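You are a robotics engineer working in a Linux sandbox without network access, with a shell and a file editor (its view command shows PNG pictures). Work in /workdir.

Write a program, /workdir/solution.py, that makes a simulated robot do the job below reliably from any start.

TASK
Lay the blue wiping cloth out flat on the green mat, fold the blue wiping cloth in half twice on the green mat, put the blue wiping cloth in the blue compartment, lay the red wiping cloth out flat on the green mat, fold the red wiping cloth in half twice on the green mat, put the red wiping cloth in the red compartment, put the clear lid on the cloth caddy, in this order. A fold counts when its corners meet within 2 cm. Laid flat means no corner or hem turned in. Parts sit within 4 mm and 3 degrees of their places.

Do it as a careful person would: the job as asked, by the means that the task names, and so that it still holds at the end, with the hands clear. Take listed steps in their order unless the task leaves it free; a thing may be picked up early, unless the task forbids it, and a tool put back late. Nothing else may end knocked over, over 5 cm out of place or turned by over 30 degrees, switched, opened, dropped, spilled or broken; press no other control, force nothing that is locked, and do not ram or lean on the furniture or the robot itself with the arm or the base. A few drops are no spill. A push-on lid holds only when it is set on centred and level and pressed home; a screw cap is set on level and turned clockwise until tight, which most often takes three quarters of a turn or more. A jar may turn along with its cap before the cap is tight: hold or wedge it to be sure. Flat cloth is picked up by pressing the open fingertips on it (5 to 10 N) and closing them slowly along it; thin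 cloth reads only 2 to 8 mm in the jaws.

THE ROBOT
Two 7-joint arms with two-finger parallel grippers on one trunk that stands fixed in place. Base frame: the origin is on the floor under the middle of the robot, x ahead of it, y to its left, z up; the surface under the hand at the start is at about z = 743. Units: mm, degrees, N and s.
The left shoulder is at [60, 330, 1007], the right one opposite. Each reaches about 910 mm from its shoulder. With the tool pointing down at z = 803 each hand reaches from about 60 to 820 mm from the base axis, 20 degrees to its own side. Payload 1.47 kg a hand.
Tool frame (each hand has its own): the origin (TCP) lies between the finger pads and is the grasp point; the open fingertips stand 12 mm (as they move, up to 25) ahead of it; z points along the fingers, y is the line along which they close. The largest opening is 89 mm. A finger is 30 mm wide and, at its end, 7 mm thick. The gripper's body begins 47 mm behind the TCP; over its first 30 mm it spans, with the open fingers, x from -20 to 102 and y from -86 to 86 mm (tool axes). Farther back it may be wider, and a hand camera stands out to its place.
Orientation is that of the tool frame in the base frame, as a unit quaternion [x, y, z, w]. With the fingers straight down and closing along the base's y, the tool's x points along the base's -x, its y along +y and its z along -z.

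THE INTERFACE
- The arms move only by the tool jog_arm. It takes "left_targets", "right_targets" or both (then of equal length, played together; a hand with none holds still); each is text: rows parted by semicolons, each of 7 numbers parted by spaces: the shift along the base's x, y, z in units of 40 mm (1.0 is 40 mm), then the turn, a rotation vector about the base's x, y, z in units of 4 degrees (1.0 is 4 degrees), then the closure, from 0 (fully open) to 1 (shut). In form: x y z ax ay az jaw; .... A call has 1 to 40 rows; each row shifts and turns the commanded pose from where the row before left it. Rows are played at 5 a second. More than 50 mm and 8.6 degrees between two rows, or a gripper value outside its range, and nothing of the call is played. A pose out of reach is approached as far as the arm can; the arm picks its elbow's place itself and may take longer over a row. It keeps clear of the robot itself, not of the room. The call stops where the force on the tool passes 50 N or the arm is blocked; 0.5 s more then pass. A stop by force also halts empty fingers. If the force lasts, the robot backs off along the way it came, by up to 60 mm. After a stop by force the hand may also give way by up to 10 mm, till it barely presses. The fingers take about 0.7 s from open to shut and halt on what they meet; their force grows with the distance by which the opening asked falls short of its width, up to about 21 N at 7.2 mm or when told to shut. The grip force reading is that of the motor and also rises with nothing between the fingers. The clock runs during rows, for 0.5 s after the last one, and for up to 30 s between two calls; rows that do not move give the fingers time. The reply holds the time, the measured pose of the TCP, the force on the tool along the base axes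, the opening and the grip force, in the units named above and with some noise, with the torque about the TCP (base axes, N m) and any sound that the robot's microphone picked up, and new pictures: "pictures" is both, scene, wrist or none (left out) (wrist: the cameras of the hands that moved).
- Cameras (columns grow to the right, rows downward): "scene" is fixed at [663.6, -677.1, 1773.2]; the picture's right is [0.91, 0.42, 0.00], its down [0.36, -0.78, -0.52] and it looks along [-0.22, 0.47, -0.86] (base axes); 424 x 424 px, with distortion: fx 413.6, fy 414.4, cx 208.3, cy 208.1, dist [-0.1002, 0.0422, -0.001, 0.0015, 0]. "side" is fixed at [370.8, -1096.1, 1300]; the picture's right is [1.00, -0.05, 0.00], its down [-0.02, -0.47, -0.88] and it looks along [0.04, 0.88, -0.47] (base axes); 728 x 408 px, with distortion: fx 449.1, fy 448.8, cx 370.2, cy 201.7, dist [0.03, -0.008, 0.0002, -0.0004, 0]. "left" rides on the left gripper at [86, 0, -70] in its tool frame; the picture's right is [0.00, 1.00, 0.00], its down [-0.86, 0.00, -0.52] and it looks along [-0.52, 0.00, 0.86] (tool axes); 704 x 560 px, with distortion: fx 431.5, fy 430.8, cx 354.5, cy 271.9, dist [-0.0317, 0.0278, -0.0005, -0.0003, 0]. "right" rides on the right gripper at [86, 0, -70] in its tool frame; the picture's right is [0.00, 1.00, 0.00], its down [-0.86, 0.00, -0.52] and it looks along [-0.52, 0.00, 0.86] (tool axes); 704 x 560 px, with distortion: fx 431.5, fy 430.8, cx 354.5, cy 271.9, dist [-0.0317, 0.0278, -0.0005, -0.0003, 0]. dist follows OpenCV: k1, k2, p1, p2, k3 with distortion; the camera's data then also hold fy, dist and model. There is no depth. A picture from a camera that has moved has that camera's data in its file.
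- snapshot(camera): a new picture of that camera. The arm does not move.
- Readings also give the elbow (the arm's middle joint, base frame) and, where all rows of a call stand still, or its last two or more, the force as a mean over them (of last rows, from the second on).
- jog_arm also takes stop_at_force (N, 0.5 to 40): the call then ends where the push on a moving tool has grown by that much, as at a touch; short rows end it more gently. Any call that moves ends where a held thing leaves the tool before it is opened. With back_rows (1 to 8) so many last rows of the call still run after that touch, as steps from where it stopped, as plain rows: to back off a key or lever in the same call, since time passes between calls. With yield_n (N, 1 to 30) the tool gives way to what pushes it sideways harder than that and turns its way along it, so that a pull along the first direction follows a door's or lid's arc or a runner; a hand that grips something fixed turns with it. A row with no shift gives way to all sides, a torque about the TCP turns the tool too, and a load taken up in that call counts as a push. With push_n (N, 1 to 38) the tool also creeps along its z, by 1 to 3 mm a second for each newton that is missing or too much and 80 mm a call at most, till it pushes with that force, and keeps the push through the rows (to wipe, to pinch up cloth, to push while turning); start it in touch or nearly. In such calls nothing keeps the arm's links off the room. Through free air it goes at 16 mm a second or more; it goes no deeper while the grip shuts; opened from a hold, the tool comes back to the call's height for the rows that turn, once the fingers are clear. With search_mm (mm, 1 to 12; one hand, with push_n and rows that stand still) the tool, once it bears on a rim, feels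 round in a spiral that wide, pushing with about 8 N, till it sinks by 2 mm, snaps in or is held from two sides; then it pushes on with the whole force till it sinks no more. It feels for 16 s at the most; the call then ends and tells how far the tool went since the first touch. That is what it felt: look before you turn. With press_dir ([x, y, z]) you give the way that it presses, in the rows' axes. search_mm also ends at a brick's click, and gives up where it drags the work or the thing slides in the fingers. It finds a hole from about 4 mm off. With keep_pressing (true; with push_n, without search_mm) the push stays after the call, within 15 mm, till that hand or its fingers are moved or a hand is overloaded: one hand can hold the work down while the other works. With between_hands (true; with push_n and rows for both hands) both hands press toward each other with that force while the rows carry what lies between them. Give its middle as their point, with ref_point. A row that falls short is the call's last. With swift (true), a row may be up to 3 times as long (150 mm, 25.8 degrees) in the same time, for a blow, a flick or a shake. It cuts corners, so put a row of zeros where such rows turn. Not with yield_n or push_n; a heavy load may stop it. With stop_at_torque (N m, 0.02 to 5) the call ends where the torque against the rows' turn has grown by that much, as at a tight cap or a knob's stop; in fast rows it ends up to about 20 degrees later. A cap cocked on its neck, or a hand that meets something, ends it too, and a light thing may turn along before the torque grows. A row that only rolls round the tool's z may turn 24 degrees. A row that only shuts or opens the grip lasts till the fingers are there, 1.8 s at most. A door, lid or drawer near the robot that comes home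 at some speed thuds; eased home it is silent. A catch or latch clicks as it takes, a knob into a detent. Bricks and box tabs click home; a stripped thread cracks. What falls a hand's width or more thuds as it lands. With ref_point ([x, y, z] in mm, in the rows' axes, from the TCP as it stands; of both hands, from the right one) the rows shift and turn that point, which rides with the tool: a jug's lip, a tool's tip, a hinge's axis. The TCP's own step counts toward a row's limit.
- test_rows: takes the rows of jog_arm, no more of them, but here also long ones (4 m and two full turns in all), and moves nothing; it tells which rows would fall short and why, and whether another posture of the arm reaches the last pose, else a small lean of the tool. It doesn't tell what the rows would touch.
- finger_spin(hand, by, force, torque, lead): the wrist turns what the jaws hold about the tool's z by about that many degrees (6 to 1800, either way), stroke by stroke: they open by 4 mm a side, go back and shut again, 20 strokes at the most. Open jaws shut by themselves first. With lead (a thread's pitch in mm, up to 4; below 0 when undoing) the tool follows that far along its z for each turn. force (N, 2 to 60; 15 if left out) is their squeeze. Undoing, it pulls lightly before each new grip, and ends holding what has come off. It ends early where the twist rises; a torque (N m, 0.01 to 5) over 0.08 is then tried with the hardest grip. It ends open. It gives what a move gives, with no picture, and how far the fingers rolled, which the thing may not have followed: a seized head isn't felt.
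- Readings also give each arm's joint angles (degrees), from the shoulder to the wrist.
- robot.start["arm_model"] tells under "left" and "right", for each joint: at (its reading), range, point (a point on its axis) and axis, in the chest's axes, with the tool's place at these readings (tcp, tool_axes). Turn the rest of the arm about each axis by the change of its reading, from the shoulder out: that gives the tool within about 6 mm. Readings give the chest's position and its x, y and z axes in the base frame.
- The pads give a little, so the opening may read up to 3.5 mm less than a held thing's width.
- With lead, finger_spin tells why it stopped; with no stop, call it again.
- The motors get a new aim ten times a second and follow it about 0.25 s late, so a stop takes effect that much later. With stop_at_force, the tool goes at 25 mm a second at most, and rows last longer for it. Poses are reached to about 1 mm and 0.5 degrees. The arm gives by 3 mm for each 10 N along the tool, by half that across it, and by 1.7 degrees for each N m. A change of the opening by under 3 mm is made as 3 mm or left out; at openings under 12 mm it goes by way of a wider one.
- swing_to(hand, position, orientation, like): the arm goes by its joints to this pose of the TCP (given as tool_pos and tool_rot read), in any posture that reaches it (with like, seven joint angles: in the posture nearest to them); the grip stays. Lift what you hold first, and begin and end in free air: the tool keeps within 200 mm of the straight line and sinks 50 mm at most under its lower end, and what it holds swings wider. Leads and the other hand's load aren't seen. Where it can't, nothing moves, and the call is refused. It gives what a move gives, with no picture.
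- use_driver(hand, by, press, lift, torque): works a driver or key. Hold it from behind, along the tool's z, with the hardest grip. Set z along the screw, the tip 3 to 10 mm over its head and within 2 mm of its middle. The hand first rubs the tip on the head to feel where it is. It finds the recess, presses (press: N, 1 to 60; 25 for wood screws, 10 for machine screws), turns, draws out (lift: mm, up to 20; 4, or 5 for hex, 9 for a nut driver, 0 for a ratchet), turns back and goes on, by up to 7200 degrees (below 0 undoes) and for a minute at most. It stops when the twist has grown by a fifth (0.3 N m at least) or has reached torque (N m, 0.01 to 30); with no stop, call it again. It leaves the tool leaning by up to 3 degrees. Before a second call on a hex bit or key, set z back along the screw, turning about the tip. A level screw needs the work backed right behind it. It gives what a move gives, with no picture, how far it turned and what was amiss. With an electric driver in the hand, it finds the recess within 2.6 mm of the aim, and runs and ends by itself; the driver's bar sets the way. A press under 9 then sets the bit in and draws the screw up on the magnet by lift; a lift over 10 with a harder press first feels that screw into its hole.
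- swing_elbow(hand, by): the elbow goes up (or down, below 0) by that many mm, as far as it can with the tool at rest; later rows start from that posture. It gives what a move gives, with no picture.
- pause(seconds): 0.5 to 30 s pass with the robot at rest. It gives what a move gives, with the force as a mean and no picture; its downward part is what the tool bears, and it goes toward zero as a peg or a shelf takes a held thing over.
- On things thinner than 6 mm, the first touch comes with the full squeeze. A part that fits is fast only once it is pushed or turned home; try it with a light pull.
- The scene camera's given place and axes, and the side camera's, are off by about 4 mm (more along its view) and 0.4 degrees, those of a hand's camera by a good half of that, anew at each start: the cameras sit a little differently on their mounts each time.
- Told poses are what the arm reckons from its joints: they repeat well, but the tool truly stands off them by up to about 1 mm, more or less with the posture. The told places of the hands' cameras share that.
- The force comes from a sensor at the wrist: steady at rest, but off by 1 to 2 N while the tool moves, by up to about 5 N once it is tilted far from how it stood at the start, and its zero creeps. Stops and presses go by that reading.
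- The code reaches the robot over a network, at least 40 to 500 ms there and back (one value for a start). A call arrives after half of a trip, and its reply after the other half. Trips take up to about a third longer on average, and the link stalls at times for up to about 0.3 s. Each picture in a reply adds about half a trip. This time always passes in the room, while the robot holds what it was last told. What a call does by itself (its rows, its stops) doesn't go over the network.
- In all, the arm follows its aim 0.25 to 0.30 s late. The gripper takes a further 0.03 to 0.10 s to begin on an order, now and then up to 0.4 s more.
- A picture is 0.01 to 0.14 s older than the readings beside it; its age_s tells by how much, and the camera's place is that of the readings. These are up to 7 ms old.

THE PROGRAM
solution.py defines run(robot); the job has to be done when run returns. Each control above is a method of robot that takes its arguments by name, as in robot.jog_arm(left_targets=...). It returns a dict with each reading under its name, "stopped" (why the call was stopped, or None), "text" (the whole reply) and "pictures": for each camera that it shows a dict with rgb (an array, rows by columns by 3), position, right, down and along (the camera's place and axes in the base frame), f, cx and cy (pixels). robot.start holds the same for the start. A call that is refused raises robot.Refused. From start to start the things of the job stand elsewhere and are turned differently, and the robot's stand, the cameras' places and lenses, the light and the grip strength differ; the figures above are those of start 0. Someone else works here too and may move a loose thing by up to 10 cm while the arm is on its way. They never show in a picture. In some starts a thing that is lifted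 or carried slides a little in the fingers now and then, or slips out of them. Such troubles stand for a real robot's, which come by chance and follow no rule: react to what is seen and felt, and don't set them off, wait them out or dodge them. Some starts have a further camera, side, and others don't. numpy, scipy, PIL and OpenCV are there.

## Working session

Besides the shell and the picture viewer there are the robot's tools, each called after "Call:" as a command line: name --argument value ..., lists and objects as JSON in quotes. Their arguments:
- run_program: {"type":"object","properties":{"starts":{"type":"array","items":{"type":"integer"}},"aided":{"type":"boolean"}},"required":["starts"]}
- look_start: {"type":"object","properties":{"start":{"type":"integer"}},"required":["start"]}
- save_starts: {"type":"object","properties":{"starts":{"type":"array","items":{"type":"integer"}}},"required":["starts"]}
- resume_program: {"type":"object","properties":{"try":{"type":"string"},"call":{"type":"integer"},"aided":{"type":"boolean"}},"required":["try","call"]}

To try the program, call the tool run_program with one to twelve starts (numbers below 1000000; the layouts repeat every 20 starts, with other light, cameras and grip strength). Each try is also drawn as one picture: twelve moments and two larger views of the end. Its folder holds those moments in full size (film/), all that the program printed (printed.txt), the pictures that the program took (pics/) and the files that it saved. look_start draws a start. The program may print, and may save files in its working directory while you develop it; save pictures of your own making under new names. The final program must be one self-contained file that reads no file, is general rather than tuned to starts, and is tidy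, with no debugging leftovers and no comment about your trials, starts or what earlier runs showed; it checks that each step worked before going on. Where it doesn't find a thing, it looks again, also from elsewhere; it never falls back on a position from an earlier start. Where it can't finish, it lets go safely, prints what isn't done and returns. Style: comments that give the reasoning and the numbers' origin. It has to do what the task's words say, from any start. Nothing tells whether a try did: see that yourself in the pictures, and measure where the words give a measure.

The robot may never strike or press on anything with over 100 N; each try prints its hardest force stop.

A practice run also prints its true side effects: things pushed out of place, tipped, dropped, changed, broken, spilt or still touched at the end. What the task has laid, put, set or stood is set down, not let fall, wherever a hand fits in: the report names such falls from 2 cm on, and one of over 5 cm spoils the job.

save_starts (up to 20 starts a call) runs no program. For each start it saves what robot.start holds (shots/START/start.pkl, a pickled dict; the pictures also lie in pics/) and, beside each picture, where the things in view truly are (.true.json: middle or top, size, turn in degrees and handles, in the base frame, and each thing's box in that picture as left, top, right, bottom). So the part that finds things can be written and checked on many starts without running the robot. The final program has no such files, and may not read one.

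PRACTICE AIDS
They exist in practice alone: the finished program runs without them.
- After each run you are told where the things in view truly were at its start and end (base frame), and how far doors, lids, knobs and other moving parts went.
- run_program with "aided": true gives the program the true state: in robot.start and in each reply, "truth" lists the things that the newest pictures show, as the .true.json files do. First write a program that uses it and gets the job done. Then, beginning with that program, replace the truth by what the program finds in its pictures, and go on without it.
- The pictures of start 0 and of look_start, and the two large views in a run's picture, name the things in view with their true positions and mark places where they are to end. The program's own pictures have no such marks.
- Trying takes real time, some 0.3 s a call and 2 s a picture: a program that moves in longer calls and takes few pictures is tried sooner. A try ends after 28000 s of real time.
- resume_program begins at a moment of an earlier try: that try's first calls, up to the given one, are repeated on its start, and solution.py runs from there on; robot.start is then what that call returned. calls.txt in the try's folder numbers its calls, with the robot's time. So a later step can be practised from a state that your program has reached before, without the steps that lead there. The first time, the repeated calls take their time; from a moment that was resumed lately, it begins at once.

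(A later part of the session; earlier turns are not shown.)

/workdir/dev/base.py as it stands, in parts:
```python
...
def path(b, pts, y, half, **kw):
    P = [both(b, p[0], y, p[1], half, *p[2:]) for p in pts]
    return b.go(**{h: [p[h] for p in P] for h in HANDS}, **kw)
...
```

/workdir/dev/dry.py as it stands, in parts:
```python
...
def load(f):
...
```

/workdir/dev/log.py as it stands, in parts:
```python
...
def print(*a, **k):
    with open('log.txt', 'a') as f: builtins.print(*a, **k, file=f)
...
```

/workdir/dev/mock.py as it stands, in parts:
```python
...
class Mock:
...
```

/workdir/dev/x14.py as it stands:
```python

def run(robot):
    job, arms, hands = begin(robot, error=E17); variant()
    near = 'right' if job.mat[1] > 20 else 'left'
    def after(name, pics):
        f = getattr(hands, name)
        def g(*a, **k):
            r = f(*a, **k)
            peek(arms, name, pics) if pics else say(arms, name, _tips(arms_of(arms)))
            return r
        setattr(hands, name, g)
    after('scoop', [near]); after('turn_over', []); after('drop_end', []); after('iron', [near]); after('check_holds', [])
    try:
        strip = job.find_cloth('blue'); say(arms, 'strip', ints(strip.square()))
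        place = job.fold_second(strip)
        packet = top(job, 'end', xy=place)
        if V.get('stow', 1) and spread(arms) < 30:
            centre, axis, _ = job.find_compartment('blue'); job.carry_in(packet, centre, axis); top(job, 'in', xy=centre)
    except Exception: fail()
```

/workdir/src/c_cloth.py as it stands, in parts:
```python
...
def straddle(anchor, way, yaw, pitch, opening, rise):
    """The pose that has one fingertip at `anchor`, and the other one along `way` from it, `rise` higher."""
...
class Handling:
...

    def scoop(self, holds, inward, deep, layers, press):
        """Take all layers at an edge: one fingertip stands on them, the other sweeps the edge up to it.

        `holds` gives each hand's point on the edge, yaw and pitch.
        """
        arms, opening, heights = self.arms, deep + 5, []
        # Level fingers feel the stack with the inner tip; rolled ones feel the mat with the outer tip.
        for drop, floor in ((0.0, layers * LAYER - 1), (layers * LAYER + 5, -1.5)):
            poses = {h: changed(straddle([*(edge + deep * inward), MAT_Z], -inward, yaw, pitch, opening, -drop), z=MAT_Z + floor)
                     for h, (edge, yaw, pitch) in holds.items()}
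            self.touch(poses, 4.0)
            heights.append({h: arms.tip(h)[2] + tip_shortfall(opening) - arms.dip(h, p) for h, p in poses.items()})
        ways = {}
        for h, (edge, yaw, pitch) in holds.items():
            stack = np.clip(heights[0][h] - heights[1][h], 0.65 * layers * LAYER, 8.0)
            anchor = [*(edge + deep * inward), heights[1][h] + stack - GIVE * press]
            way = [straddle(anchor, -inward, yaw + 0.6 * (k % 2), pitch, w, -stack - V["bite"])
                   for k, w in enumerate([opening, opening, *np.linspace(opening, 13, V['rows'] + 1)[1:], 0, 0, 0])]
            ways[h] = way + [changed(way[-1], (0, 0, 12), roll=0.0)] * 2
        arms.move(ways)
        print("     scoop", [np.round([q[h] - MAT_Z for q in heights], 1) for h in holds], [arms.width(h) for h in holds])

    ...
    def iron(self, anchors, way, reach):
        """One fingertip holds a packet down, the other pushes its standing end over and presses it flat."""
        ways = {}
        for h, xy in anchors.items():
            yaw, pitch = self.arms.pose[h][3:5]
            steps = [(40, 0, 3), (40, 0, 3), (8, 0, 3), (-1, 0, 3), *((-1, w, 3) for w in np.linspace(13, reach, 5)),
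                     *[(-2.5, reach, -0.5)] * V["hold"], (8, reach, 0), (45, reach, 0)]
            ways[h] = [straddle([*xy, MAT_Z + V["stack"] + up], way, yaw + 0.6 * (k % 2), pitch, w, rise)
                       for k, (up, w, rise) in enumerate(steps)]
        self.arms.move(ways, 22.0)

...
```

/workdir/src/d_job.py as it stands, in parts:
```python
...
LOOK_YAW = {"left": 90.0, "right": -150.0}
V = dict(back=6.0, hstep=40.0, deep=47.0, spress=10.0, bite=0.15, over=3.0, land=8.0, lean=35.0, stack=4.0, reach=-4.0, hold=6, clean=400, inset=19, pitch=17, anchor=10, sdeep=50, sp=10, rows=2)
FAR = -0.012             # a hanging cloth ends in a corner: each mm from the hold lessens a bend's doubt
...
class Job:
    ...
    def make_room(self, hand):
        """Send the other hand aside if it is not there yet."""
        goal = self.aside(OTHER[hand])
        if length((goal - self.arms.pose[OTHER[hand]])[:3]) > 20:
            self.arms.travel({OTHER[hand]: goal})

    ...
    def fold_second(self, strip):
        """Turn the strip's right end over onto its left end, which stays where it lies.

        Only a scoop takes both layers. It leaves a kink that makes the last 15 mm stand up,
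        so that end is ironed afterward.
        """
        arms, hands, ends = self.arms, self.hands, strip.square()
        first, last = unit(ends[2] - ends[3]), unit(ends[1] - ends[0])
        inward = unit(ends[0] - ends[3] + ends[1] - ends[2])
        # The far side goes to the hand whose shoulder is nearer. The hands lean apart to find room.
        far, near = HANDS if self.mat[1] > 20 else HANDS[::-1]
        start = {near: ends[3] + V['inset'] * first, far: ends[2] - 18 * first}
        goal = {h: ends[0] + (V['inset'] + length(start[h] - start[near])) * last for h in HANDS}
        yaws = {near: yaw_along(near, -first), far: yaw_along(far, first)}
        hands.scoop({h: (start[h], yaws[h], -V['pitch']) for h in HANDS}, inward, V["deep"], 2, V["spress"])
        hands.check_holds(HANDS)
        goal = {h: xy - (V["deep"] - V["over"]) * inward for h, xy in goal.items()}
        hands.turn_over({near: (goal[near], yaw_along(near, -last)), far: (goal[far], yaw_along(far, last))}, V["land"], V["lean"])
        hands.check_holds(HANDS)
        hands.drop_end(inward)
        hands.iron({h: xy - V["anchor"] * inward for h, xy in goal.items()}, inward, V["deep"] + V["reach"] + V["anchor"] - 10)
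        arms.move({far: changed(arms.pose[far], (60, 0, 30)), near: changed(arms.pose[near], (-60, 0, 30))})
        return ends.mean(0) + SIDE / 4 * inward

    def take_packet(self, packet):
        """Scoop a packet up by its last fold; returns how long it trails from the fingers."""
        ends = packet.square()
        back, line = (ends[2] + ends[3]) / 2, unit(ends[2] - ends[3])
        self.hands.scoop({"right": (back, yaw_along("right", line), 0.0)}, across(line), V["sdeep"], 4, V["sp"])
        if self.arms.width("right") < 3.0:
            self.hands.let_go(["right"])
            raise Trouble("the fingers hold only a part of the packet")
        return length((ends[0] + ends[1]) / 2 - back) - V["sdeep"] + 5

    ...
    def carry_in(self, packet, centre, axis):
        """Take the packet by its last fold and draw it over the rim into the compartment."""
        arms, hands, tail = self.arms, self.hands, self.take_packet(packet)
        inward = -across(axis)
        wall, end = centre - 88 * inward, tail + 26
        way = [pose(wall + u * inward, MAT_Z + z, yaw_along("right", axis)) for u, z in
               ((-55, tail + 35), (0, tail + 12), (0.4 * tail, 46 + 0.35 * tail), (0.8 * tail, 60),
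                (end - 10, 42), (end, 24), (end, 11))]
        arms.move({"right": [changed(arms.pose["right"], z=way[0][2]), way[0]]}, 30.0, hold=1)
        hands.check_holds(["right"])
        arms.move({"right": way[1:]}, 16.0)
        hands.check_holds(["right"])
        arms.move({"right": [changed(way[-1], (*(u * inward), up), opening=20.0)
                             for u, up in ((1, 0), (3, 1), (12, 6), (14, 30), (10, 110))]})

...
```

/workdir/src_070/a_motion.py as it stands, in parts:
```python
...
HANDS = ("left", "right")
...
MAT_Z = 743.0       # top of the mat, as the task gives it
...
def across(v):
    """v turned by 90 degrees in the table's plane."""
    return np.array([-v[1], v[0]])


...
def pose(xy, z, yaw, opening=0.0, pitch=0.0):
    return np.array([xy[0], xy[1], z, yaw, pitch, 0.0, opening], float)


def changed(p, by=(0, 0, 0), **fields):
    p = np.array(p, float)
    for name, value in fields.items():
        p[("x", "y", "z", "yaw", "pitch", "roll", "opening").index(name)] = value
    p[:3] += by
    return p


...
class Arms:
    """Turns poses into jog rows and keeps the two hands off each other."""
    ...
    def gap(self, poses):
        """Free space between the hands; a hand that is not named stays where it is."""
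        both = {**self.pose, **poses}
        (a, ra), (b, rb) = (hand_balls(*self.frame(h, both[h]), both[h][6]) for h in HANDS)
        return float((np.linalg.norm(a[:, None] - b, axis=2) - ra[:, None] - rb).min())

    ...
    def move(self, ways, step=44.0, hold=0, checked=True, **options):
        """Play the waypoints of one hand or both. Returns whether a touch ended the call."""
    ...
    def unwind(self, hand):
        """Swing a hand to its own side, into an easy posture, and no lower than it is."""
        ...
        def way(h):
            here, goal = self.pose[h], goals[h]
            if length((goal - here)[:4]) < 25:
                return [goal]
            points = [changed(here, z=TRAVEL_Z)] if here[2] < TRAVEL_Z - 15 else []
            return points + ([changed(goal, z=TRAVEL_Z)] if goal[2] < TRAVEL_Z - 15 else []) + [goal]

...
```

View /workdir/t.png

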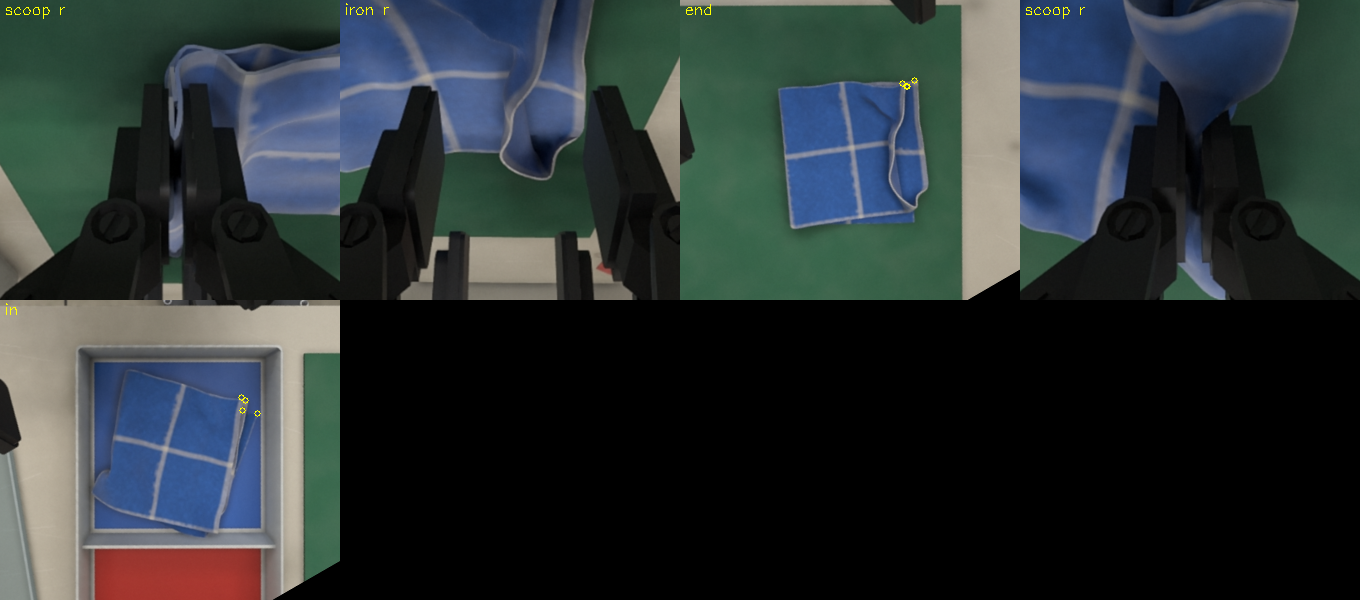

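```bash
cd /workdir; for f in runs/070_start*/log.txt; do grep -h -A7 ">> fold_second" $f | grep "fold_second\|scoop\|SHORT\|^R f2" | cut -c1-230 | sed "s/^/$(echo $f | cut -c15-16) /"; done; grep -l test_rows dev/* 2>/dev/null; grep -rh "test_rows" runs/*/calls.txt | head -2; cat dev/fk.py | head -40
```

```text
21 146s >> fold_second 381,-98,4 382,173,3 384,178,1 386,-96,2 0.5
21      scoop [array([ 1.7, -0.4]), array([1.5, 0.2])] [4.5, 10.2]
21 R f2 over=3 inset=19 anchor=10 29 [[0, 8, -8], [0, 4, -4], [-2, 4, 4], [1, -16, 8]]
21 402s >> fold_second 381,-98,1 403,-100,1 399,176,2 387,172,4 0.5
21      scoop [array([1.8, 0. ]), array([1.1, 0. ])] [12.5, 2.9]
21 R f2 over=3 inset=30 anchor=16 190 [[-19, 40, -5], [-33, 36, -3], [-28, 38, -2], [81, -114, 9]]
23 361s >> fold_second 379,89,3 377,85,1 379,-187,1 374,-181,5 0.51
23      scoop [array([3.2, 1.2]), array([0.8, 0.1])] [4.4, 2.0]
23 R f2 over=8 inset=19 anchor=10 24 [[-2, 2, -9], [0, 6, -7], [0, 4, 6], [2, -12, 9]]
23 596s >> fold_second 375,-189,3 381,-184,1 384,91,1 378,84,1 0.48
23      scoop [array([-0. , -1.2]), array([0.8, 0.3])] [3.2, 10.4]
23 SHORT {'left': ([395, 54, 757, -1, -17, 35, 0], [389, -70, 830, 0, -17, 27, 0], [-113, -8, 171, 141, 58, 0, -174]), 'right': ([501, 53, 755, -181, -17, -35, 0], [497, -61, 831, -180, -17, -29, 0], [13, 52, 41, 69, -35, 103, 58])} 
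29 142s >> fold_second 379,129,2 385,-139,2 389,-143,1 388,127,1 0.5
29      scoop [array([2.4, 0.2]), array([ 0.9, -0. ])] [10.4, 4.3]
29 R f2 over=3 inset=19 anchor=10 16 [[6, 2, -5], [-1, 4, -3], [-2, -10, 1], [-2, 2, 6]]
29 441s >> fold_second 382,133,1 384,-138,5 382,-138,4 392,135,1 0.51
29      scoop [array([ 2.5, -0.9]), array([1.2, 0.6])] [4.3, 6.8]
29 SHORT {'left': ([407, 94, 758, -1, -21, 35, 0], [408, -32, 820, -1, -21, 24, 0], [-119, -8, 174, 144, 53, -4, -175]), 'right': ([497, 93, 754, -181, -21, -35, 0], [499, -18, 830, -182, -20, -29, 0], [-121, -66, 131, 48, 28, 111, 3
31 328s >> fold_second 378,175,11 381,-91,5 384,-96,1 380,178,1 0.49
31      scoop [array([ 0.3, -1.1]), array([2.4, 0.1])] [3.5, 3.5]
31 R f2 over=8 inset=19 anchor=10 58 [[-3, 16, -7], [-3, 14, -5], [11, -40, 6], [-5, 10, 7]]
32 242s >> fold_second 378,-1,1 382,262,1 378,271,1 374,-2,3 0.49
32      scoop [array([ 0.4, -1. ]), array([1.8, 0.2])] [5.6, 10.8]
32 R f2 over=3 inset=19 anchor=10 115 [[-12, 16, -8], [-19, 30, -8], [42, -67, 6], [-10, 21, 12]]
34 145s >> fold_second 379,-144,1 378,124,3 389,135,1 391,-140,2 0.5
34      scoop [array([ 1.1, -0.9]), array([1.5, 1. ])] [2.9, 4.0]
34 SHORT {'left': ([397, 98, 757, 0, -17, 35, 0], [398, -26, 825, 1, -17, 25, 0], [-120, -4, 173, 146, 54, 0, -175]), 'right': ([500, 97, 754, -180, -17, -35, 0], [501, -14, 831, -179, -17, -29, 0], [23, 60, 38, 53, -36, 109, 57])} [
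34 504s >> fold_second 383,135,4 385,-138,1 380,-148,1 375,121,9 0.51
34      scoop [array([ 1.7, -0.9]), array([ 1. , -0.1])] [3.2, 3.2]
34 R f2 over=8 inset=30 anchor=10 25 [[-5, -5, -9], [3, 7, -8], [0, -11, 6], [2, 10, 10]]
36 270s >> fold_second 379,218,2 381,-47,4 393,-49,2 385,221,1 0.5
36      scoop [array([ 0.9, -0.8]), array([ 2.3, -0.1])] [4.0, 3.2]
36 R f2 over=3 inset=30 anchor=16 24 [[3, 9, -7], [-1, 7, -5], [5, -14, 1], [-6, -1, 10]]
36 490s >> fold_second 384,223,4 384,221,2 387,-52,1 378,-46,6 0.5
36      scoop [array([ 0.9, -0.7]), array([2. , 0.3])] [10.4, 4.4]
36 R f2 over=8 inset=19 anchor=16 16 [[2, 2, -6], [3, 3, -5], [-5, 1, 5], [0, -7, 7]]
37 140s >> fold_second 382,225,5 385,-48,3 386,-47,2 385,227,1 0.5
37      scoop [array([ 1.3, -0.3]), array([ 2.3, -0.4])] [12.2, 4.2]
37 R f2 over=3 inset=30 anchor=16 24 [[4, 6, -9], [2, 6, -5], [-2, -2, 6], [-4, -10, 8]]
38 286s >> fold_second 377,126,3 385,-147,2 393,-146,1 380,129,1 0.51
38      scoop [array([ 2.4, -0.5]), array([0.8, 0.6])] [4.4, 4.4]
38 R f2 over=3 inset=30 anchor=10 31 [[2, 9, -11], [-1, 6, -9], [2, -10, 4], [-4, -6, 15]]
dev/e1.py
11 22.0 s test_rows
import pickle, numpy as np
from scipy.spatial.transform import Rotation
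M = pickle.load(open('/workdir/shots/0/start.pkl','rb'))['arm_model']
def fk(h, q):
    m = M[h]; pts = np.array(m['point'] + [m['tcp']], float); ax = np.array(m['axis'], float); T = np.array(m['tool_axes']).T
    for j in range(7):
        R = Rotation.from_rotvec(ax[j] / np.linalg.norm(ax[j]) * np.radians(q[j] - m['at'][j])).as_matrix()
        pts[j+1:] = pts[j] + (pts[j+1:] - pts[j]) @ R.T; ax[j+1:] = ax[j+1:] @ R.T; T = R @ T
    return pts + [0, 0, 1007], T
def segd(a, b, c, d):
    t = np.linspace(0, 1, 30)[:, None]
    D = np.linalg.norm((a + t * (b - a))[:, None] - (c + t * (d - c))[None], axis=2)
    i = np.unravel_index(D.argmin(), D.shape)
    return D.min(), i[0] / 29, i[1] / 29
def report(ql, qr):
    L, TL = fk('left', ql); R, TR = fk('right', qr)
    names = {'upper': (0, 3), 'fore': (3, 4), 'wrist': (4, 6), 'hand': (6, 7)}
    print(' L', *[np.round(L[i]).astype(int) for i in (3, 4, 6, 7)]); print(' R', *[np.round(R[i]).astype(int) for i in (3, 4, 6, 7)])
    out = sorted((*segd(L[a], L[b], R[c], R[d]), n, m) for n, (a, b) in names.items() for m, (c, d) in names.items())
    print('   ', ['%s-%s %.0f (%.1f %.1f)' % (o[3], o[4], o[0], o[1], o[2]) for o in out[:3]])
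if __name__ == '__main__':
    report([34, -1, 12, 131, 3, 42, -16], [-94, -70, 95, 112, 73, 78, 67])
    report([23, -14, 20, 138, 4, 35, 3], [-94, -70, 95, 112, 73, 78, 67])
    report([12, -5, 31, 134, 8, 41, -25], [-97, -71, 96, 108, 73, 79, 68])
    report([3, -18, 39, 139, 18, 35, -9], [-97, -71, 96, 108, 73, 79, 68])
    report([18, 20, 29, 111, -13, 52, -36], [-94, -48, 106, 120, 56, 60, -109])
    print('ok')
    report([8, 26, 23, 113, -15, 44, -50], [-58, -52, 102, 122, 61, 63, -79])
    report([100, 23, -47, 132, 0, 21, -122], [-113, -43, 132, 97, 39, 77, 5])
    report([60, -36, 7, 142, 4, 74, -25], [-25, -91, 36, 147, 41, 117, 86])
    report([41, 29, -11, 106, 8, 46, -65], [-94, -70, 95, 112, 73, 78, 67])
    report([120, -14, -70, 138, -48, 62, -97], [-115, -41, 138, 84, 54, 79, 15])
```

```bash
cd /workdir; cat dev/mock.py; cat dev/dry.py; python3 -c "
import pickle,glob
s=pickle.load(open(glob.glob('shots/*/start.pkl')[0],'rb')); print(s['arm_model']['left'])"
```

```text
"""Offline stand-in: integrates rows, has a floor, hands out stored pictures."""
import pickle, glob, numpy as np
from scipy.spatial.transform import Rotation as Ro
class Mock:
    class Refused(Exception): pass
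    def __init__(s, start=0):
        s.start = pickle.load(open('/workdir/shots/%d/start.pkl' % start, 'rb')); s.r = {k: v for k, v in s.start.items() if k != 'pictures'}
        s.p = {h: np.array(s.r[h + '_tool_pos']) for h in ('left', 'right')}; s.R = {h: Ro.from_quat(s.r[h + '_tool_rot']) for h in s.p}
        s.yaw = dict.fromkeys(s.p, 0.0); s.shot = None; s.floor = 745.0
    def jog_arm(s, **k):
        n = 0
        for h in s.p:
            if h + '_targets' not in k: continue
            rows = np.array([[float(v) for v in r.split()] for r in k[h + '_targets'].split(';')]); n = len(rows)
            assert n <= 40 and np.isfinite(rows).all()
            for r in rows:
                assert np.linalg.norm(r[:3]) * 40 <= 50 and 0 <= r[6] <= 1 and (np.linalg.norm(r[3:6]) * 4 <= 8.6 or not r[:5].any()), r
                s.p[h] = s.p[h] + r[:3] * 40; s.R[h] = Ro.from_rotvec(r[3:6] * 4, degrees=True) * s.R[h]; s.yaw[h] += r[5] * 4
            w = max(89 * (1 - rows[-1][6]), 2.0); A = s.R[h].as_matrix()
            tip = s.p[h][2] + A[2, 2] * (np.sqrt(55 ** 2 - (w / 2 - 9) ** 2) - 30) - 15 * abs(A[2, 0])
            f = max(0, s.floor - tip) / 0.33
            s.r.update({h + '_tool_pos': list(s.p[h] + [0, 0, f * 0.33]), h + '_tool_rot': list(s.R[h].as_quat()), h + '_grip_width': w, h + '_contact_force': [0, 0, f],
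                        h + '_joint angles': [0] * 6 + [(1 if h == 'left' else -1) * s.yaw[h] - 135]})
        s.r['time_s'] += 0.2 * n + 0.7
        return dict(s.r, stopped=None)
    def swing_elbow(s, **k): return dict(s.r, stopped=None)
    pause = swing_elbow
    def snapshot(s, camera): return dict(s.r, pictures={camera: s.shot})
    def swing_to(s, hand, position, orientation, like):
        s.p[hand] = np.array(position); s.R[hand] = Ro.from_quat(orientation); s.yaw[hand] = 0.0
        s.r.update({hand + '_tool_pos': list(position), hand + '_tool_rot': list(orientation), hand + '_joint angles': list(like)})
        return dict(s.r, stopped=None)
import sys, glob, pickle, traceback, os
sys.path.insert(0, '/workdir/dev'); from mock import Mock
exec(''.join(open(f).read() for f in sorted(glob.glob('/workdir/src/*.py'))))
if os.environ.get('DEV'):
    os.makedirs('/tmp/dry', exist_ok=True); sys.argv[2:] = [os.path.abspath(f) for f in sys.argv[2:]]
    _src = ''.join(open(f).read() for f in os.environ['DEV'].split()); os.chdir('/tmp/dry'); _print = print; exec(_src); _dprint = print
import builtins
def load(f):
    shot, t, tips, col, T = pickle.load(open(f, 'rb'))
    rob = Mock(); rob.r['truth'] = rob.start['truth'] = T; job = Job(rob); rob.shot = shot
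    if os.environ.get('DEV'): LOG['arms'] = job.arms; LOG['colour'] = col
    s = f.split('_start')[1].split('/')[0]
    import json
    job.mat = np.array(next(x for x in json.load(open('/workdir/shots/%d/pics/000_scene.true.json' % (int(s) % 20)))['things'] if x['name'] == 'green mat')['top'][:2])
    job.mat_size = np.array([380., 350]); job.middle = job.mat + [-12.0, np.clip(-0.1 * job.mat[1], -8, 8)]
    job.look('right', job.mat)
    return job, job.cloth_in(TopView(shot, job.mat), col), t
if __name__ == '__main__':
  for f in sys.argv[2:]:
    job, cloth, t = load(f)
    try:
        t0 = job.arms.reading['time_s']
        exec(sys.argv[1]); builtins.print(f[-24:], 'ok %.0fs' % (job.arms.reading['time_s'] - t0))
    except Exception: builtins.print(f[-24:], ''.join(traceback.format_exc().splitlines(True)[-4:]))
{'at': [41.61, -11.88, -14.19, 112.82, -2.93, 78.77, -151.7], 'range': [[-175.0, 175.0], [-116.0, 118.0], [-175.0, 175.0], [-3.0, 181.0], [-175.0, 175.0], [-95.0, 178.0], [-175.0, 175.0]], 'point': [[60.0, 330.0, 0.0], [60.0, 330.0, 0.0], [14.9, 370.1, 286.7], [60.7, 346.6, 297.2], [371.7, 183.8, 306.1], [371.7, 183.8, 306.1], [438.5, 147.8, 209.1]], 'axis': [[0.0, 0.0, -1.0], [0.664, 0.7477, 0.0], [0.154, -0.1367, -0.9786], [0.4643, 0.8842, -0.0505], [-0.8636, 0.4647, 0.1955], [0.4737, 0.8807, -0.0004], [0.0008, 0.0, 1.0]], 'slides': [False, False, False, False, False, False, False], 'tcp': [438.4, 147.8, 59.3], 'tool_axes': [[-1.0, -0.0003, 0.0008], [-0.0003, 1.0, 0.0], [-0.0008, 0.0, -1.0]]}
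```

```bash
cd /workdir; cat > /tmp/g.py <<'E'
import sys,glob
sys.path.insert(0,'/workdir/dev'); from mock import Mock
exec(''.join(open(f).read() for f in sorted(glob.glob('/workdir/src/*.py'))))
a=Arms(Mock())
for span in (100,104,110):
  for pn,pf in ((17,17),(0,20),(0,24),(0,28),(0,32),(5,24),(5,28)):
    g=[]
    for w,roll in ((52,0),(0,0),(0,35)):
        P={'right':changed(pose((345,50),750+15*np.sin(np.radians(pn)),0,w,-pn),roll=roll),'left':changed(pose((345+span,50),750+15*np.sin(np.radians(pf)),180,w,-pf),roll=-roll)}
        g.append(round(a.gap(P)))
    print(span,pn,pf,g)
E
python3 /tmp/g.py; cut -c1-150 runs/064_start17/log.txt | tail -9; cat dev/e1.py | head -30; grep -h -i -B1 -A3 "row" runs/*/printed.txt | head -20
```

```text
100 17 17 [24, 24, 24]
100 0 20 [-4, -4, -4]
100 0 24 [5, 5, 5]
100 0 28 [14, 14, 13]
100 0 32 [22, 22, 22]
100 5 24 [14, 14, 14]
100 5 28 [23, 23, 23]
104 17 17 [28, 28, 28]
104 0 20 [0, 0, 0]
104 0 24 [9, 9, 8]
104 0 28 [17, 17, 17]
104 0 32 [26, 26, 26]
104 5 24 [18, 18, 18]
104 5 28 [27, 27, 27]
110 17 17 [34, 34, 34]
110 0 20 [6, 6, 5]
110 0 24 [14, 14, 14]
110 0 28 [23, 23, 23]
110 0 32 [32, 32, 32]
110 5 24 [24, 24, 24]
110 5 28 [33, 33, 33]
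     heights [{'left': np.float64(1.4)}, {'left': np.float64(-0.4)}]
161s    part [[0, -2, 6]] 395,-52,6 393,-54,1 385,218,1 385,217,3 0.49
163s scooped l(456,-5,1)w4.1 407,-38,7 418,-44,1 386,218,1 386,217,3 0.44
164s held l(454,-3,9)w4.1 405,-36,18 416,-41,10 386,219,1 386,218,3 0.44
168s low l(452,159,43)w3.7 392,141,55 412,123,47 386,219,1 386,218,3 0.24
169s laid l(452,178,8)w3.7 391,171,18 404,148,8 390,229,1 390,228,3 0.24
171s off  389,167,20 406,141,7 389,229,1 389,228,3 0.24
175s pic 2 left 389,167,20 406,141,7 389,229,1 389,228,3 0.24
175s end SPREAD 90 [[0, 1, -2], [17, -26, -13]] 389,167,20 406,141,7 389,229,1 389,228,3 0.24

def run(robot):
    import os
    print(os.getcwd(), os.listdir('.'), os.path.exists('/workdir/dev'))
    b = Bot(robot)
    c = b.thing('blue wiping cloth'); print(c)
    R = ori(0, 31)
    print(R[:, 2], R @ np.array([-.52, 0, .86]))
    cam = np.array([c['centre'][0] + 20, c['centre'][1], 743 + 280.])
    r = b.go({'left': (cam - R @ [86, 0, -70], R)})
    print(r['text'])
    b.snap('left'); print(time.time() - b.t0)
    c2 = b.thing('red wiping cloth')
    cam = np.array([c2['centre'][0] + 20, c2['centre'][1], 743 + 280.])
    b.go({'left': (cam - R @ [86, 0, -70], R)}, pictures='wrist')
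    k = np.array(c['own_corners'][0]); cen = np.array(c['centre'])
    d = (cen - k)[:2]; d /= np.linalg.norm(d)
    p = k[:2] + 20 * d
    b.go({'left': ([*p, 820], ori(0), 0.5)}, pictures='wrist')
    b.go({'left': ([*p, 775], ori(0))})
    r = b.go({'left': ([*p, 750], ori(0))}, speed=3, stop_at_force=4)
    print(r['text'])
    r = b.go({'left': (None, None, 1.)}, n=10, push_n=7, pictures='wrist')
    print(r['text'])
    b.go({'left': ([*p, 850], ori(0))}, pictures='wrist')
    b.go({'left': ([440, 150, 1220], ori(0))}, hold=4, pictures='both')
    b.snap('side')
    print(b.thing('blue wiping cloth'))
    r = robot.test_rows(left_targets='0 0 -5 0 0 0 1; 0 0 0 0 0 -22.5 1'); print(r)
 12.6   7.6 l [325.9, 371.6, 774.1] F [0.0, 0.2, 0.7] w 43.9 g 0.2 
 15.7   8.9 l [325.9, 371.9, 770.6] F [0.2, 0.0, 1.4] w 44.4 g 0.1 stopped in row 4 (left hand): the force on the tool changed by as much as was asked; the commanded pose now lies on the row's line, as far along as the tool got
time_s: 8.9
left_tool_pos: [325.9, 371.9, 770.6]
left_tool_rot: [0.001, 1.0, -0.002, -0.001]
--
chest axes: [[1.0, 0.0, 0.0001], [0.0, 1.0, 0.0], [-0.0001, 0.0, 1.0]]
stopped in row 4 (left hand): the force on the tool changed by as much as was asked; the commanded pose now lies on the row's line, as far along as the tool got
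 43.4  16.7 l [326.4, 372.0, 769.5] F [0.6, 0.5, 6.0] w 6.4 g 8.4 
time_s: 16.7
left_tool_pos: [326.4, 372.0, 769.5]
--
{'name': 'blue wiping cloth', 'centre': [459.0, 141.0, 1087.0], 'corners': [[438.0, 98.0, 996.0], [535.0, 116.0, 1090.0], [502.0, 183.0, 1001.0], [411.0, 154.0, 957.0]], 'top_z': 1218.0, 'own_corners': [[433.0, 162.0, 1187.0], [535.0, 116.0, 1090.0], [487.0, 146.0, 917.0], [438.0, 98.0, 996.0]], 'lies_open': 0.1}
{'stopped': None, 'text': 'left hand would fall short: row 2 (row 2: joint 7 at its end (1 is at the shoulder); short by 1.0 mm and 7.0 degrees; another posture of the arm reaches the last pose)', 'left hand would fall short': 'row 2 (row 2: joint 7 at its end (1 is at the shoulder); short by 1.0 mm and 7.0 degrees; another posture of the arm reaches the last pose)', 'truth': [{'name': 'blue wiping cloth', 'centre': [458.0, 144.0, 1087.0], 'corners': [[442.0, 100.0, 996.0], [536.0, 120.0, 1090.0], [498.0, 190.0, 1002.0], [408.0, 157.0, 958.0]], 'top_z': 1218.0, 'own_corners': [[433.0, 162.0, 1187.0], [536.0, 120.0, 1090.0], [484.0, 155.0, 917.0], [442.0, 100.0, 996.0]], 'lies_open': 0.09}, {'name': 'green mat', 'top': [439.0, 45.0, 743.0], 'size': [350.0, 380.0], 'yaw': -90.0}, {'name': 'blue compartment', 'top': [343.0, -260.0, 744.0], 'size': [176.0, 176.0], 'yaw': -90.0}, {'name': 'red wiping cloth', 'centre': [624.0, 358.0, 760.0], 'corners': [[641.0, 262.0, 743.0], [708.0, 406.0, 759.0], [680.0, 435.0, 741.0], [543.0, 354.0, 753.0]], 'top_z': 797.0, 'own_corners': [[542.0, 401.0, 756.0], [606.0, 356.0, 743.0], [594.0, 309.0, 741.0], [680.0, 435.0, 741.0]], 'lies_open': 0.25}, {'name': 'red compartment', 'top': [524.0, -260.0, 744.0], 'size': [176.0, 176.0], 'yaw': -90.0}, {'name': 'clear lid', 'centre': [522.0, -513.0, 758.0], 'size': [184.0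, 366.0, 37.0], 'yaw': -87.0, 'tilt': 0, 'foot_top_z': [740.0, 777.0]}, {'name': 'cloth caddy', 'centre': [434.0, -260.0, 765.0], 'size': [184.0, 366.0, 50.0], 'yaw': -90.0, 'tilt': 0, 'foot_top_z': [740.0, 790.0]}], 'pictures': {}}
--
   9   8.3 l [418.2 327.7 748.3] y105 F[-0.2, 0.2, 0.3] w29.7  
  14   9.8 l [418.3 327.8 742.9] y105 F[0.0, 0.0, 1.4] w29.7 stopped in row 4 (left hand): the force on the tool changed  
  16  10.8 l [418.6 327.8 742.6] y105 F[-0.8, 0.8, 4.0] w29.9  
  40  18.1 l [419.1 327.1 742.1] y105 F[-0.9, -0.3, 2.8] w0.0  
  45  19.2 l [439.2 387.2 811.2] y105 F[0.2, -0.1, 0.1] w0.0  
```

```bash
cd /workdir; python3 - <<'E'
p='src/c_cloth.py'; s=open(p).read()
s=s.replace("def scoop(self, holds, inward, deep, layers, press):","def scoop(self, holds, inward, deep, layers, press, rows):")
s=s.replace("V['rows'] + 1","rows + 1")
open(p,'w').write(s)
p='src/d_job.py'; s=open(p).read()
s=s.replace("inset=19, pitch=17,","inset=19, pn=0, pf=28, finset=20,").replace("rows=2)","rows=5, srows=9, flip=0)")
s=s.replace("far: ends[2] - 18 * first}","far: ends[2] - V['finset'] * first}")
s=s.replace("""hands.scoop({h: (start[h], yaws[h], -V['pitch']) for h in HANDS}, inward, V["deep"], 2, V["spress"])""",
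"""if abs(arms.reading[near + "_joint angles"][2]) > 90:
            self.make_room(near)
            arms.unwind(near)
        pitch = {near: -V["pn"], far: -V["pf"]}
        hands.scoop({h: (start[h], yaws[h], pitch[h]) for h in HANDS}, inward, V["deep"], 2, V["spress"], V["rows"])""")
s=s.replace("""V["sdeep"], 4, V["sp"])""","""V["sdeep"], 4, V["sp"], V["srows"])""")
s=s.replace("""        inward = -across(axis)
        wall, end""","""        inward = -across(axis) * (-1 if V["flip"] else 1)
        wall, end""")
s=s.replace("""        arms.move({"right": [changed(arms.pose["right"], z=way[0][2]), way[0]]}, 30.0, hold=1)""",
"""        high = MAT_Z + tail + 75
        arms.move({"right": [changed(arms.pose["right"], z=high), changed(way[0], z=high), way[0]]}, 30.0, hold=1)""")
open(p,'w').write(s)
E
echo "over=8, sdeep=62, sp=10, flip=1" > dev/queue.txt; dev/dx.sh dev/x14.py runs/028_start17/k_10.pkl 3
```

```text
uns/028_start17/k_10.pkl ok 0s
 37s iron  388,-51,6 385,-51,1 384,222,1 384,221,3 0.5
 43s pic 3 right 388,-51,6 385,-51,1 384,222,1 384,221,3 0.5
 43s end SPREAD 273 [[0, 1, -2], [-3, 0, -5]] 388,-51,6 385,-51,1 384,222,1 384,221,3 0.5
```

Call:
resume_program --try "028_start17" --call 57 --aided true

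```text
start 17: the program ran to its end; ended at 216 s after 34 calls; force stops 0; side effects: none; picture: runs/072_start17/film.png
truly, at the start (base frame, mm): blue wiping cloth middle [405.0, 321.0, 760.0], its own corners [[373.0, 414.0, 741.0], [381.0, 323.0, 741.0], [357.0, 247.0, 753.0], [505.0, 359.0, 742.0]], 28% lying open; green mat top [489.0, 95.0, 743.0], turned -90.0 degrees; blue compartment top [394.0, -210.0, 744.0], turned -90.0 degrees; red wiping cloth middle [690.0, 369.0, 758.0], its own corners [[601.0, 394.0, 756.0], [668.0, 355.0, 741.0], [662.0, 307.0, 744.0], [713.0, 466.0, 741.0]], 24% lying open; red compartment top [575.0, -210.0, 744.0], turned -90.0 degrees; clear lid middle [540.0, -446.0, 758.0], turned 99.0 degrees; cloth caddy middle [484.0, -210.0, 765.0], turned -90.0 degrees
truly, at the end (base frame, mm): blue wiping cloth middle [395.0, -191.0, 749.0], its own corners [[334.0, -262.0, 745.0], [329.0, -238.0, 745.0], [333.0, -266.0, 748.0], [331.0, -262.0, 747.0]], 26% lying open; green mat top [489.0, 95.0, 743.0], turned -90.0 degrees; blue compartment top [394.0, -210.0, 744.0], turned -90.0 degrees; red wiping cloth middle [690.0, 369.0, 758.0], its own corners [[601.0, 394.0, 756.0], [668.0, 355.0, 741.0], [662.0, 307.0, 744.0], [713.0, 466.0, 741.0]], 24% lying open; red compartment top [575.0, -210.0, 744.0], turned -90.0 degrees; clear lid middle [540.0, -446.0, 758.0], turned 99.0 degrees; cloth caddy middle [484.0, -210.0, 765.0], turned -90.0 degrees
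```

```bash
cd /workdir; d=$(ls -d runs/* | tail -1); echo $d; cut -c1-150 $d/log.txt | tail -n +6; cp $d/crops.png t.png
```

```text
runs/072_start17
147s >> fold_second 388,-51,6 385,-51,1 384,222,1 384,221,3 0.5
     scoop [array([ 1.5, -0.1]), array([ 2.3, -0.3])] [11.2, 3.1]
168s scoop l(502,-2,16)w11.2 r(405,-3,10)w3.1 387,-6,18 385,-6,11 387,222,1 387,221,3 0.43
168s check_holds l(502,-2,16)w11.2 r(405,-3,10)w3.1 387,-6,18 385,-6,11 387,222,1 387,221,3 0.43
172s turn_over l(500,184,16)w5.1 r(403,184,11)w3.1 385,185,17 383,182,10 387,226,1 387,225,3 0.26
172s check_holds l(500,184,16)w5.1 r(403,184,11)w3.1 385,185,17 383,182,10 387,226,1 387,225,3 0.26
175s drop_end  386,208,24 382,196,22 385,224,1 385,224,3 0.27
181s iron  382,222,17 380,205,18 384,223,1 384,222,3 0.27
187s pic 2 right 382,222,17 380,205,18 384,223,1 384,222,3 0.27
187s end SPREAD 25 [[0, 1, -2], [2, 17, -1]] 382,222,17 380,205,18 384,223,1 384,222,3 0.27
190s pic 3 right 382,222,17 380,205,18 384,223,1 384,222,3 0.27
190s >> carry_in 382,222,17 380,205,18 384,223,1 384,222,3 0.27
     scoop [array([ 3.4, -0.3])] [10.5]
202s scoop r(452,152,11)w10.5 381,227,17 379,210,18 382,228,1 382,228,3 0.19
208s check_holds r(396,-351,115)w10.5 335,-338,30 331,-334,48 337,-362,27 337,-356,29 0.08
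212s check_holds r(396,-186,11)w9.9 334,-262,2 329,-238,2 332,-267,4 331,-262,3 0.17
216s pic 4 right 334,-262,2 329,-238,2 333,-266,5 331,-262,4 0.26
216s in SPREAD 28 [[-5, 24, 0], [-2, 4, -1]] 334,-262,2 329,-238,2 333,-266,5 331,-262,4 0.26
```

View /workdir/t.png

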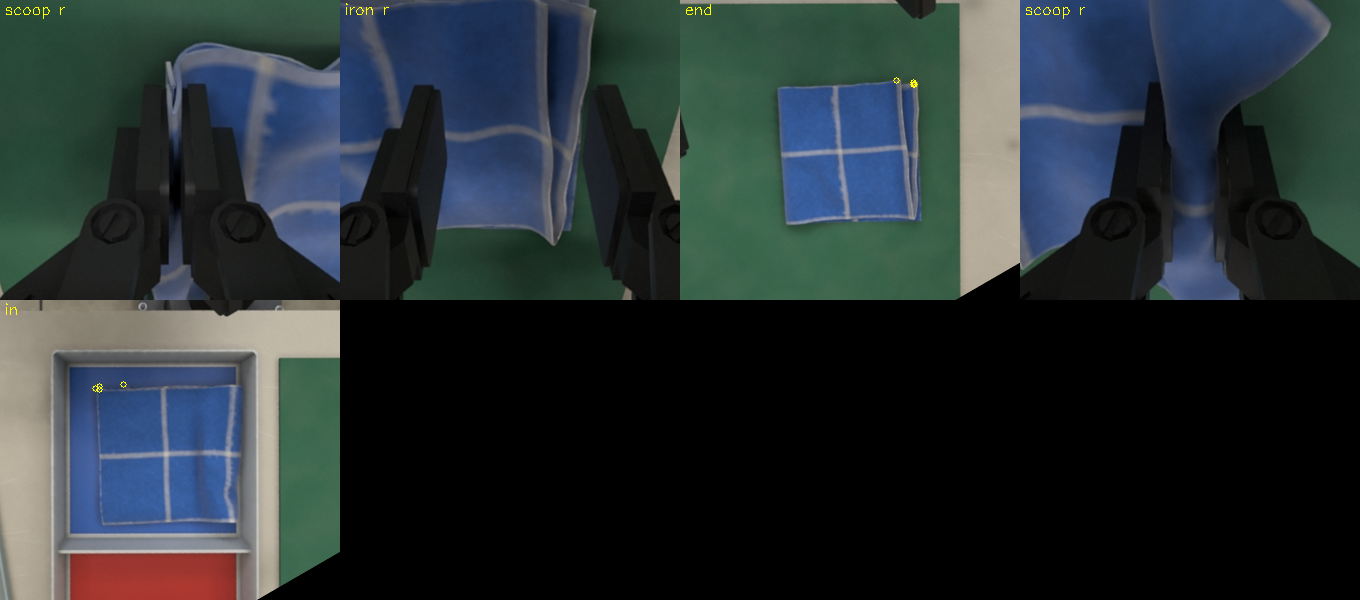

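```bash
cd /workdir
python3 - <<'E'
p='src/c_cloth.py'; s=open(p).read()
old=s[s.index("            steps = [(40, 0, 3), (40, 0, 3)"):s.index("        self.arms.move(ways, 22.0)")]
new='''            drag = V["drag"]
            steps = [(0, 40, 0, 3), (0, 40, 0, 3), (0, 8, 0, 3), (0, -1, 0, 3), *((0, -1, w, 3) for w in np.linspace(13, reach, 5)),
                     *[(0, -V["dp"], reach, -0.5)] * 3,
                     *((u, -V["dp"], reach - u, -V["dr"]) for u in np.linspace(0, drag, 4)), *[(drag, -V["dp"], reach - drag, -V["dr"])] * 2,
                     (drag, 8, reach - drag + 4, 0), (drag, 45, reach - drag + 4, 0)]
            ways[h] = [straddle([*(xy + u * way), MAT_Z + V["stack"] + up], way, yaw + 0.6 * (k % 2), pitch, w, rise)
                       for k, (u, up, w, rise) in enumerate(steps)]
'''
s=s.replace(old,new)
open(p,'w').write(s)
p='src/d_job.py'; s=open(p).read()
s=s.replace("rows=5,","drag=12, dp=2.0, dr=0.6, rows=5,")
open(p,'w').write(s)
E
echo "over=8, sdeep=62, sp=10, flip=0" > dev/queue.txt; dev/dx.sh dev/x14.py runs/028_start17/k_10.pkl 3
```

```text
uns/028_start17/k_10.pkl ok 0s
 37s iron  388,-51,6 385,-51,1 384,222,1 384,221,3 0.5
 44s pic 3 right 388,-51,6 385,-51,1 384,222,1 384,221,3 0.5
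 44s end SPREAD 273 [[0, 1, -2], [-3, 0, -5]] 388,-51,6 385,-51,1 384,222,1 384,221,3 0.5
```

Call:
resume_program --try "028_start17" --call 57 --aided true

```text
start 17: the program ran to its end; ended at 214 s after 35 calls; force stops 0; side effects: none; picture: runs/073_start17/film.png
truly, at the start (base frame, mm): blue wiping cloth middle [405.0, 321.0, 760.0], its own corners [[373.0, 414.0, 741.0], [381.0, 323.0, 741.0], [357.0, 247.0, 753.0], [505.0, 359.0, 742.0]], 28% lying open; green mat top [489.0, 95.0, 743.0], turned -90.0 degrees; blue compartment top [394.0, -210.0, 744.0], turned -90.0 degrees; red wiping cloth middle [690.0, 369.0, 758.0], its own corners [[601.0, 394.0, 756.0], [668.0, 355.0, 741.0], [662.0, 307.0, 744.0], [713.0, 466.0, 741.0]], 24% lying open; red compartment top [575.0, -210.0, 744.0], turned -90.0 degrees; clear lid middle [540.0, -446.0, 758.0], turned 99.0 degrees; cloth caddy middle [484.0, -210.0, 765.0], turned -90.0 degrees
truly, at the end (base frame, mm): blue wiping cloth middle [392.0, -214.0, 752.0], its own corners [[328.0, -149.0, 758.0], [325.0, -168.0, 762.0], [327.0, -147.0, 745.0], [324.0, -151.0, 747.0]], 23% lying open; green mat top [489.0, 95.0, 743.0], turned -90.0 degrees; blue compartment top [393.0, -210.0, 744.0], turned -90.0 degrees; red wiping cloth middle [690.0, 369.0, 758.0], its own corners [[601.0, 394.0, 756.0], [668.0, 355.0, 741.0], [662.0, 307.0, 744.0], [713.0, 466.0, 741.0]], 24% lying open; red compartment top [574.0, -210.0, 744.0], turned -90.0 degrees; clear lid middle [540.0, -446.0, 758.0], turned 99.0 degrees; cloth caddy middle [484.0, -210.0, 765.0], turned -90.0 degrees
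```

```bash
cd /workdir; d=$(ls -d runs/* | tail -1); echo $d; cut -c1-150 $d/log.txt | tail -n +6; cp $d/crops.png t.png
```

```text
runs/073_start17
147s >> fold_second 388,-51,6 385,-51,1 384,222,1 384,221,3 0.5
     scoop [array([ 1.2, -0.4]), array([ 2.3, -0.1])] [10.9, 3.1]
166s scoop l(503,-2,16)w10.9 r(405,-3,10)w3.1 387,-6,18 385,-5,11 386,221,1 386,220,3 0.42
166s check_holds l(503,-2,16)w10.9 r(405,-3,10)w3.1 387,-6,18 385,-6,11 386,221,1 386,220,3 0.42
170s turn_over l(501,186,15)w4.8 r(403,184,12)w3.1 385,185,18 383,182,11 385,222,1 385,221,3 0.26
170s check_holds l(501,186,15)w4.8 r(403,184,12)w3.1 385,185,18 383,182,11 385,222,1 385,221,3 0.26
172s drop_end  385,213,22 383,196,22 384,222,1 384,221,3 0.26
179s iron  384,236,13 381,218,17 384,230,1 384,232,3 0.26
186s pic 2 right 384,236,13 381,218,17 384,230,1 384,232,3 0.26
186s end SPREAD 20 [[0, -2, -2], [3, 18, -4]] 384,236,13 381,218,17 384,230,1 384,232,3 0.26
189s pic 3 right 384,236,13 381,218,17 384,230,1 384,232,3 0.26
189s >> carry_in 384,236,13 381,218,17 384,230,1 384,232,3 0.26
     scoop [array([ 2.8, -0.3])] [4.4]
202s scoop r(449,157,10)w4.4 383,239,13 382,222,17 384,235,1 383,237,3 0.18
206s check_holds r(394,-65,115)w4.4 329,-53,31 325,-48,51 334,-75,25 326,-67,33 0.08
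210s check_holds r(394,-226,10)w4.4 327,-148,15 325,-164,19 327,-147,2 324,-151,4 0.18
214s pic 4 right 328,-149,15 325,-168,19 327,-147,2 324,-151,4 0.23
214s in SPREAD 27 [[3, 4, -2], [3, 19, -4]] 328,-149,15 325,-168,19 327,-147,2 324,-151,4 0.23
```

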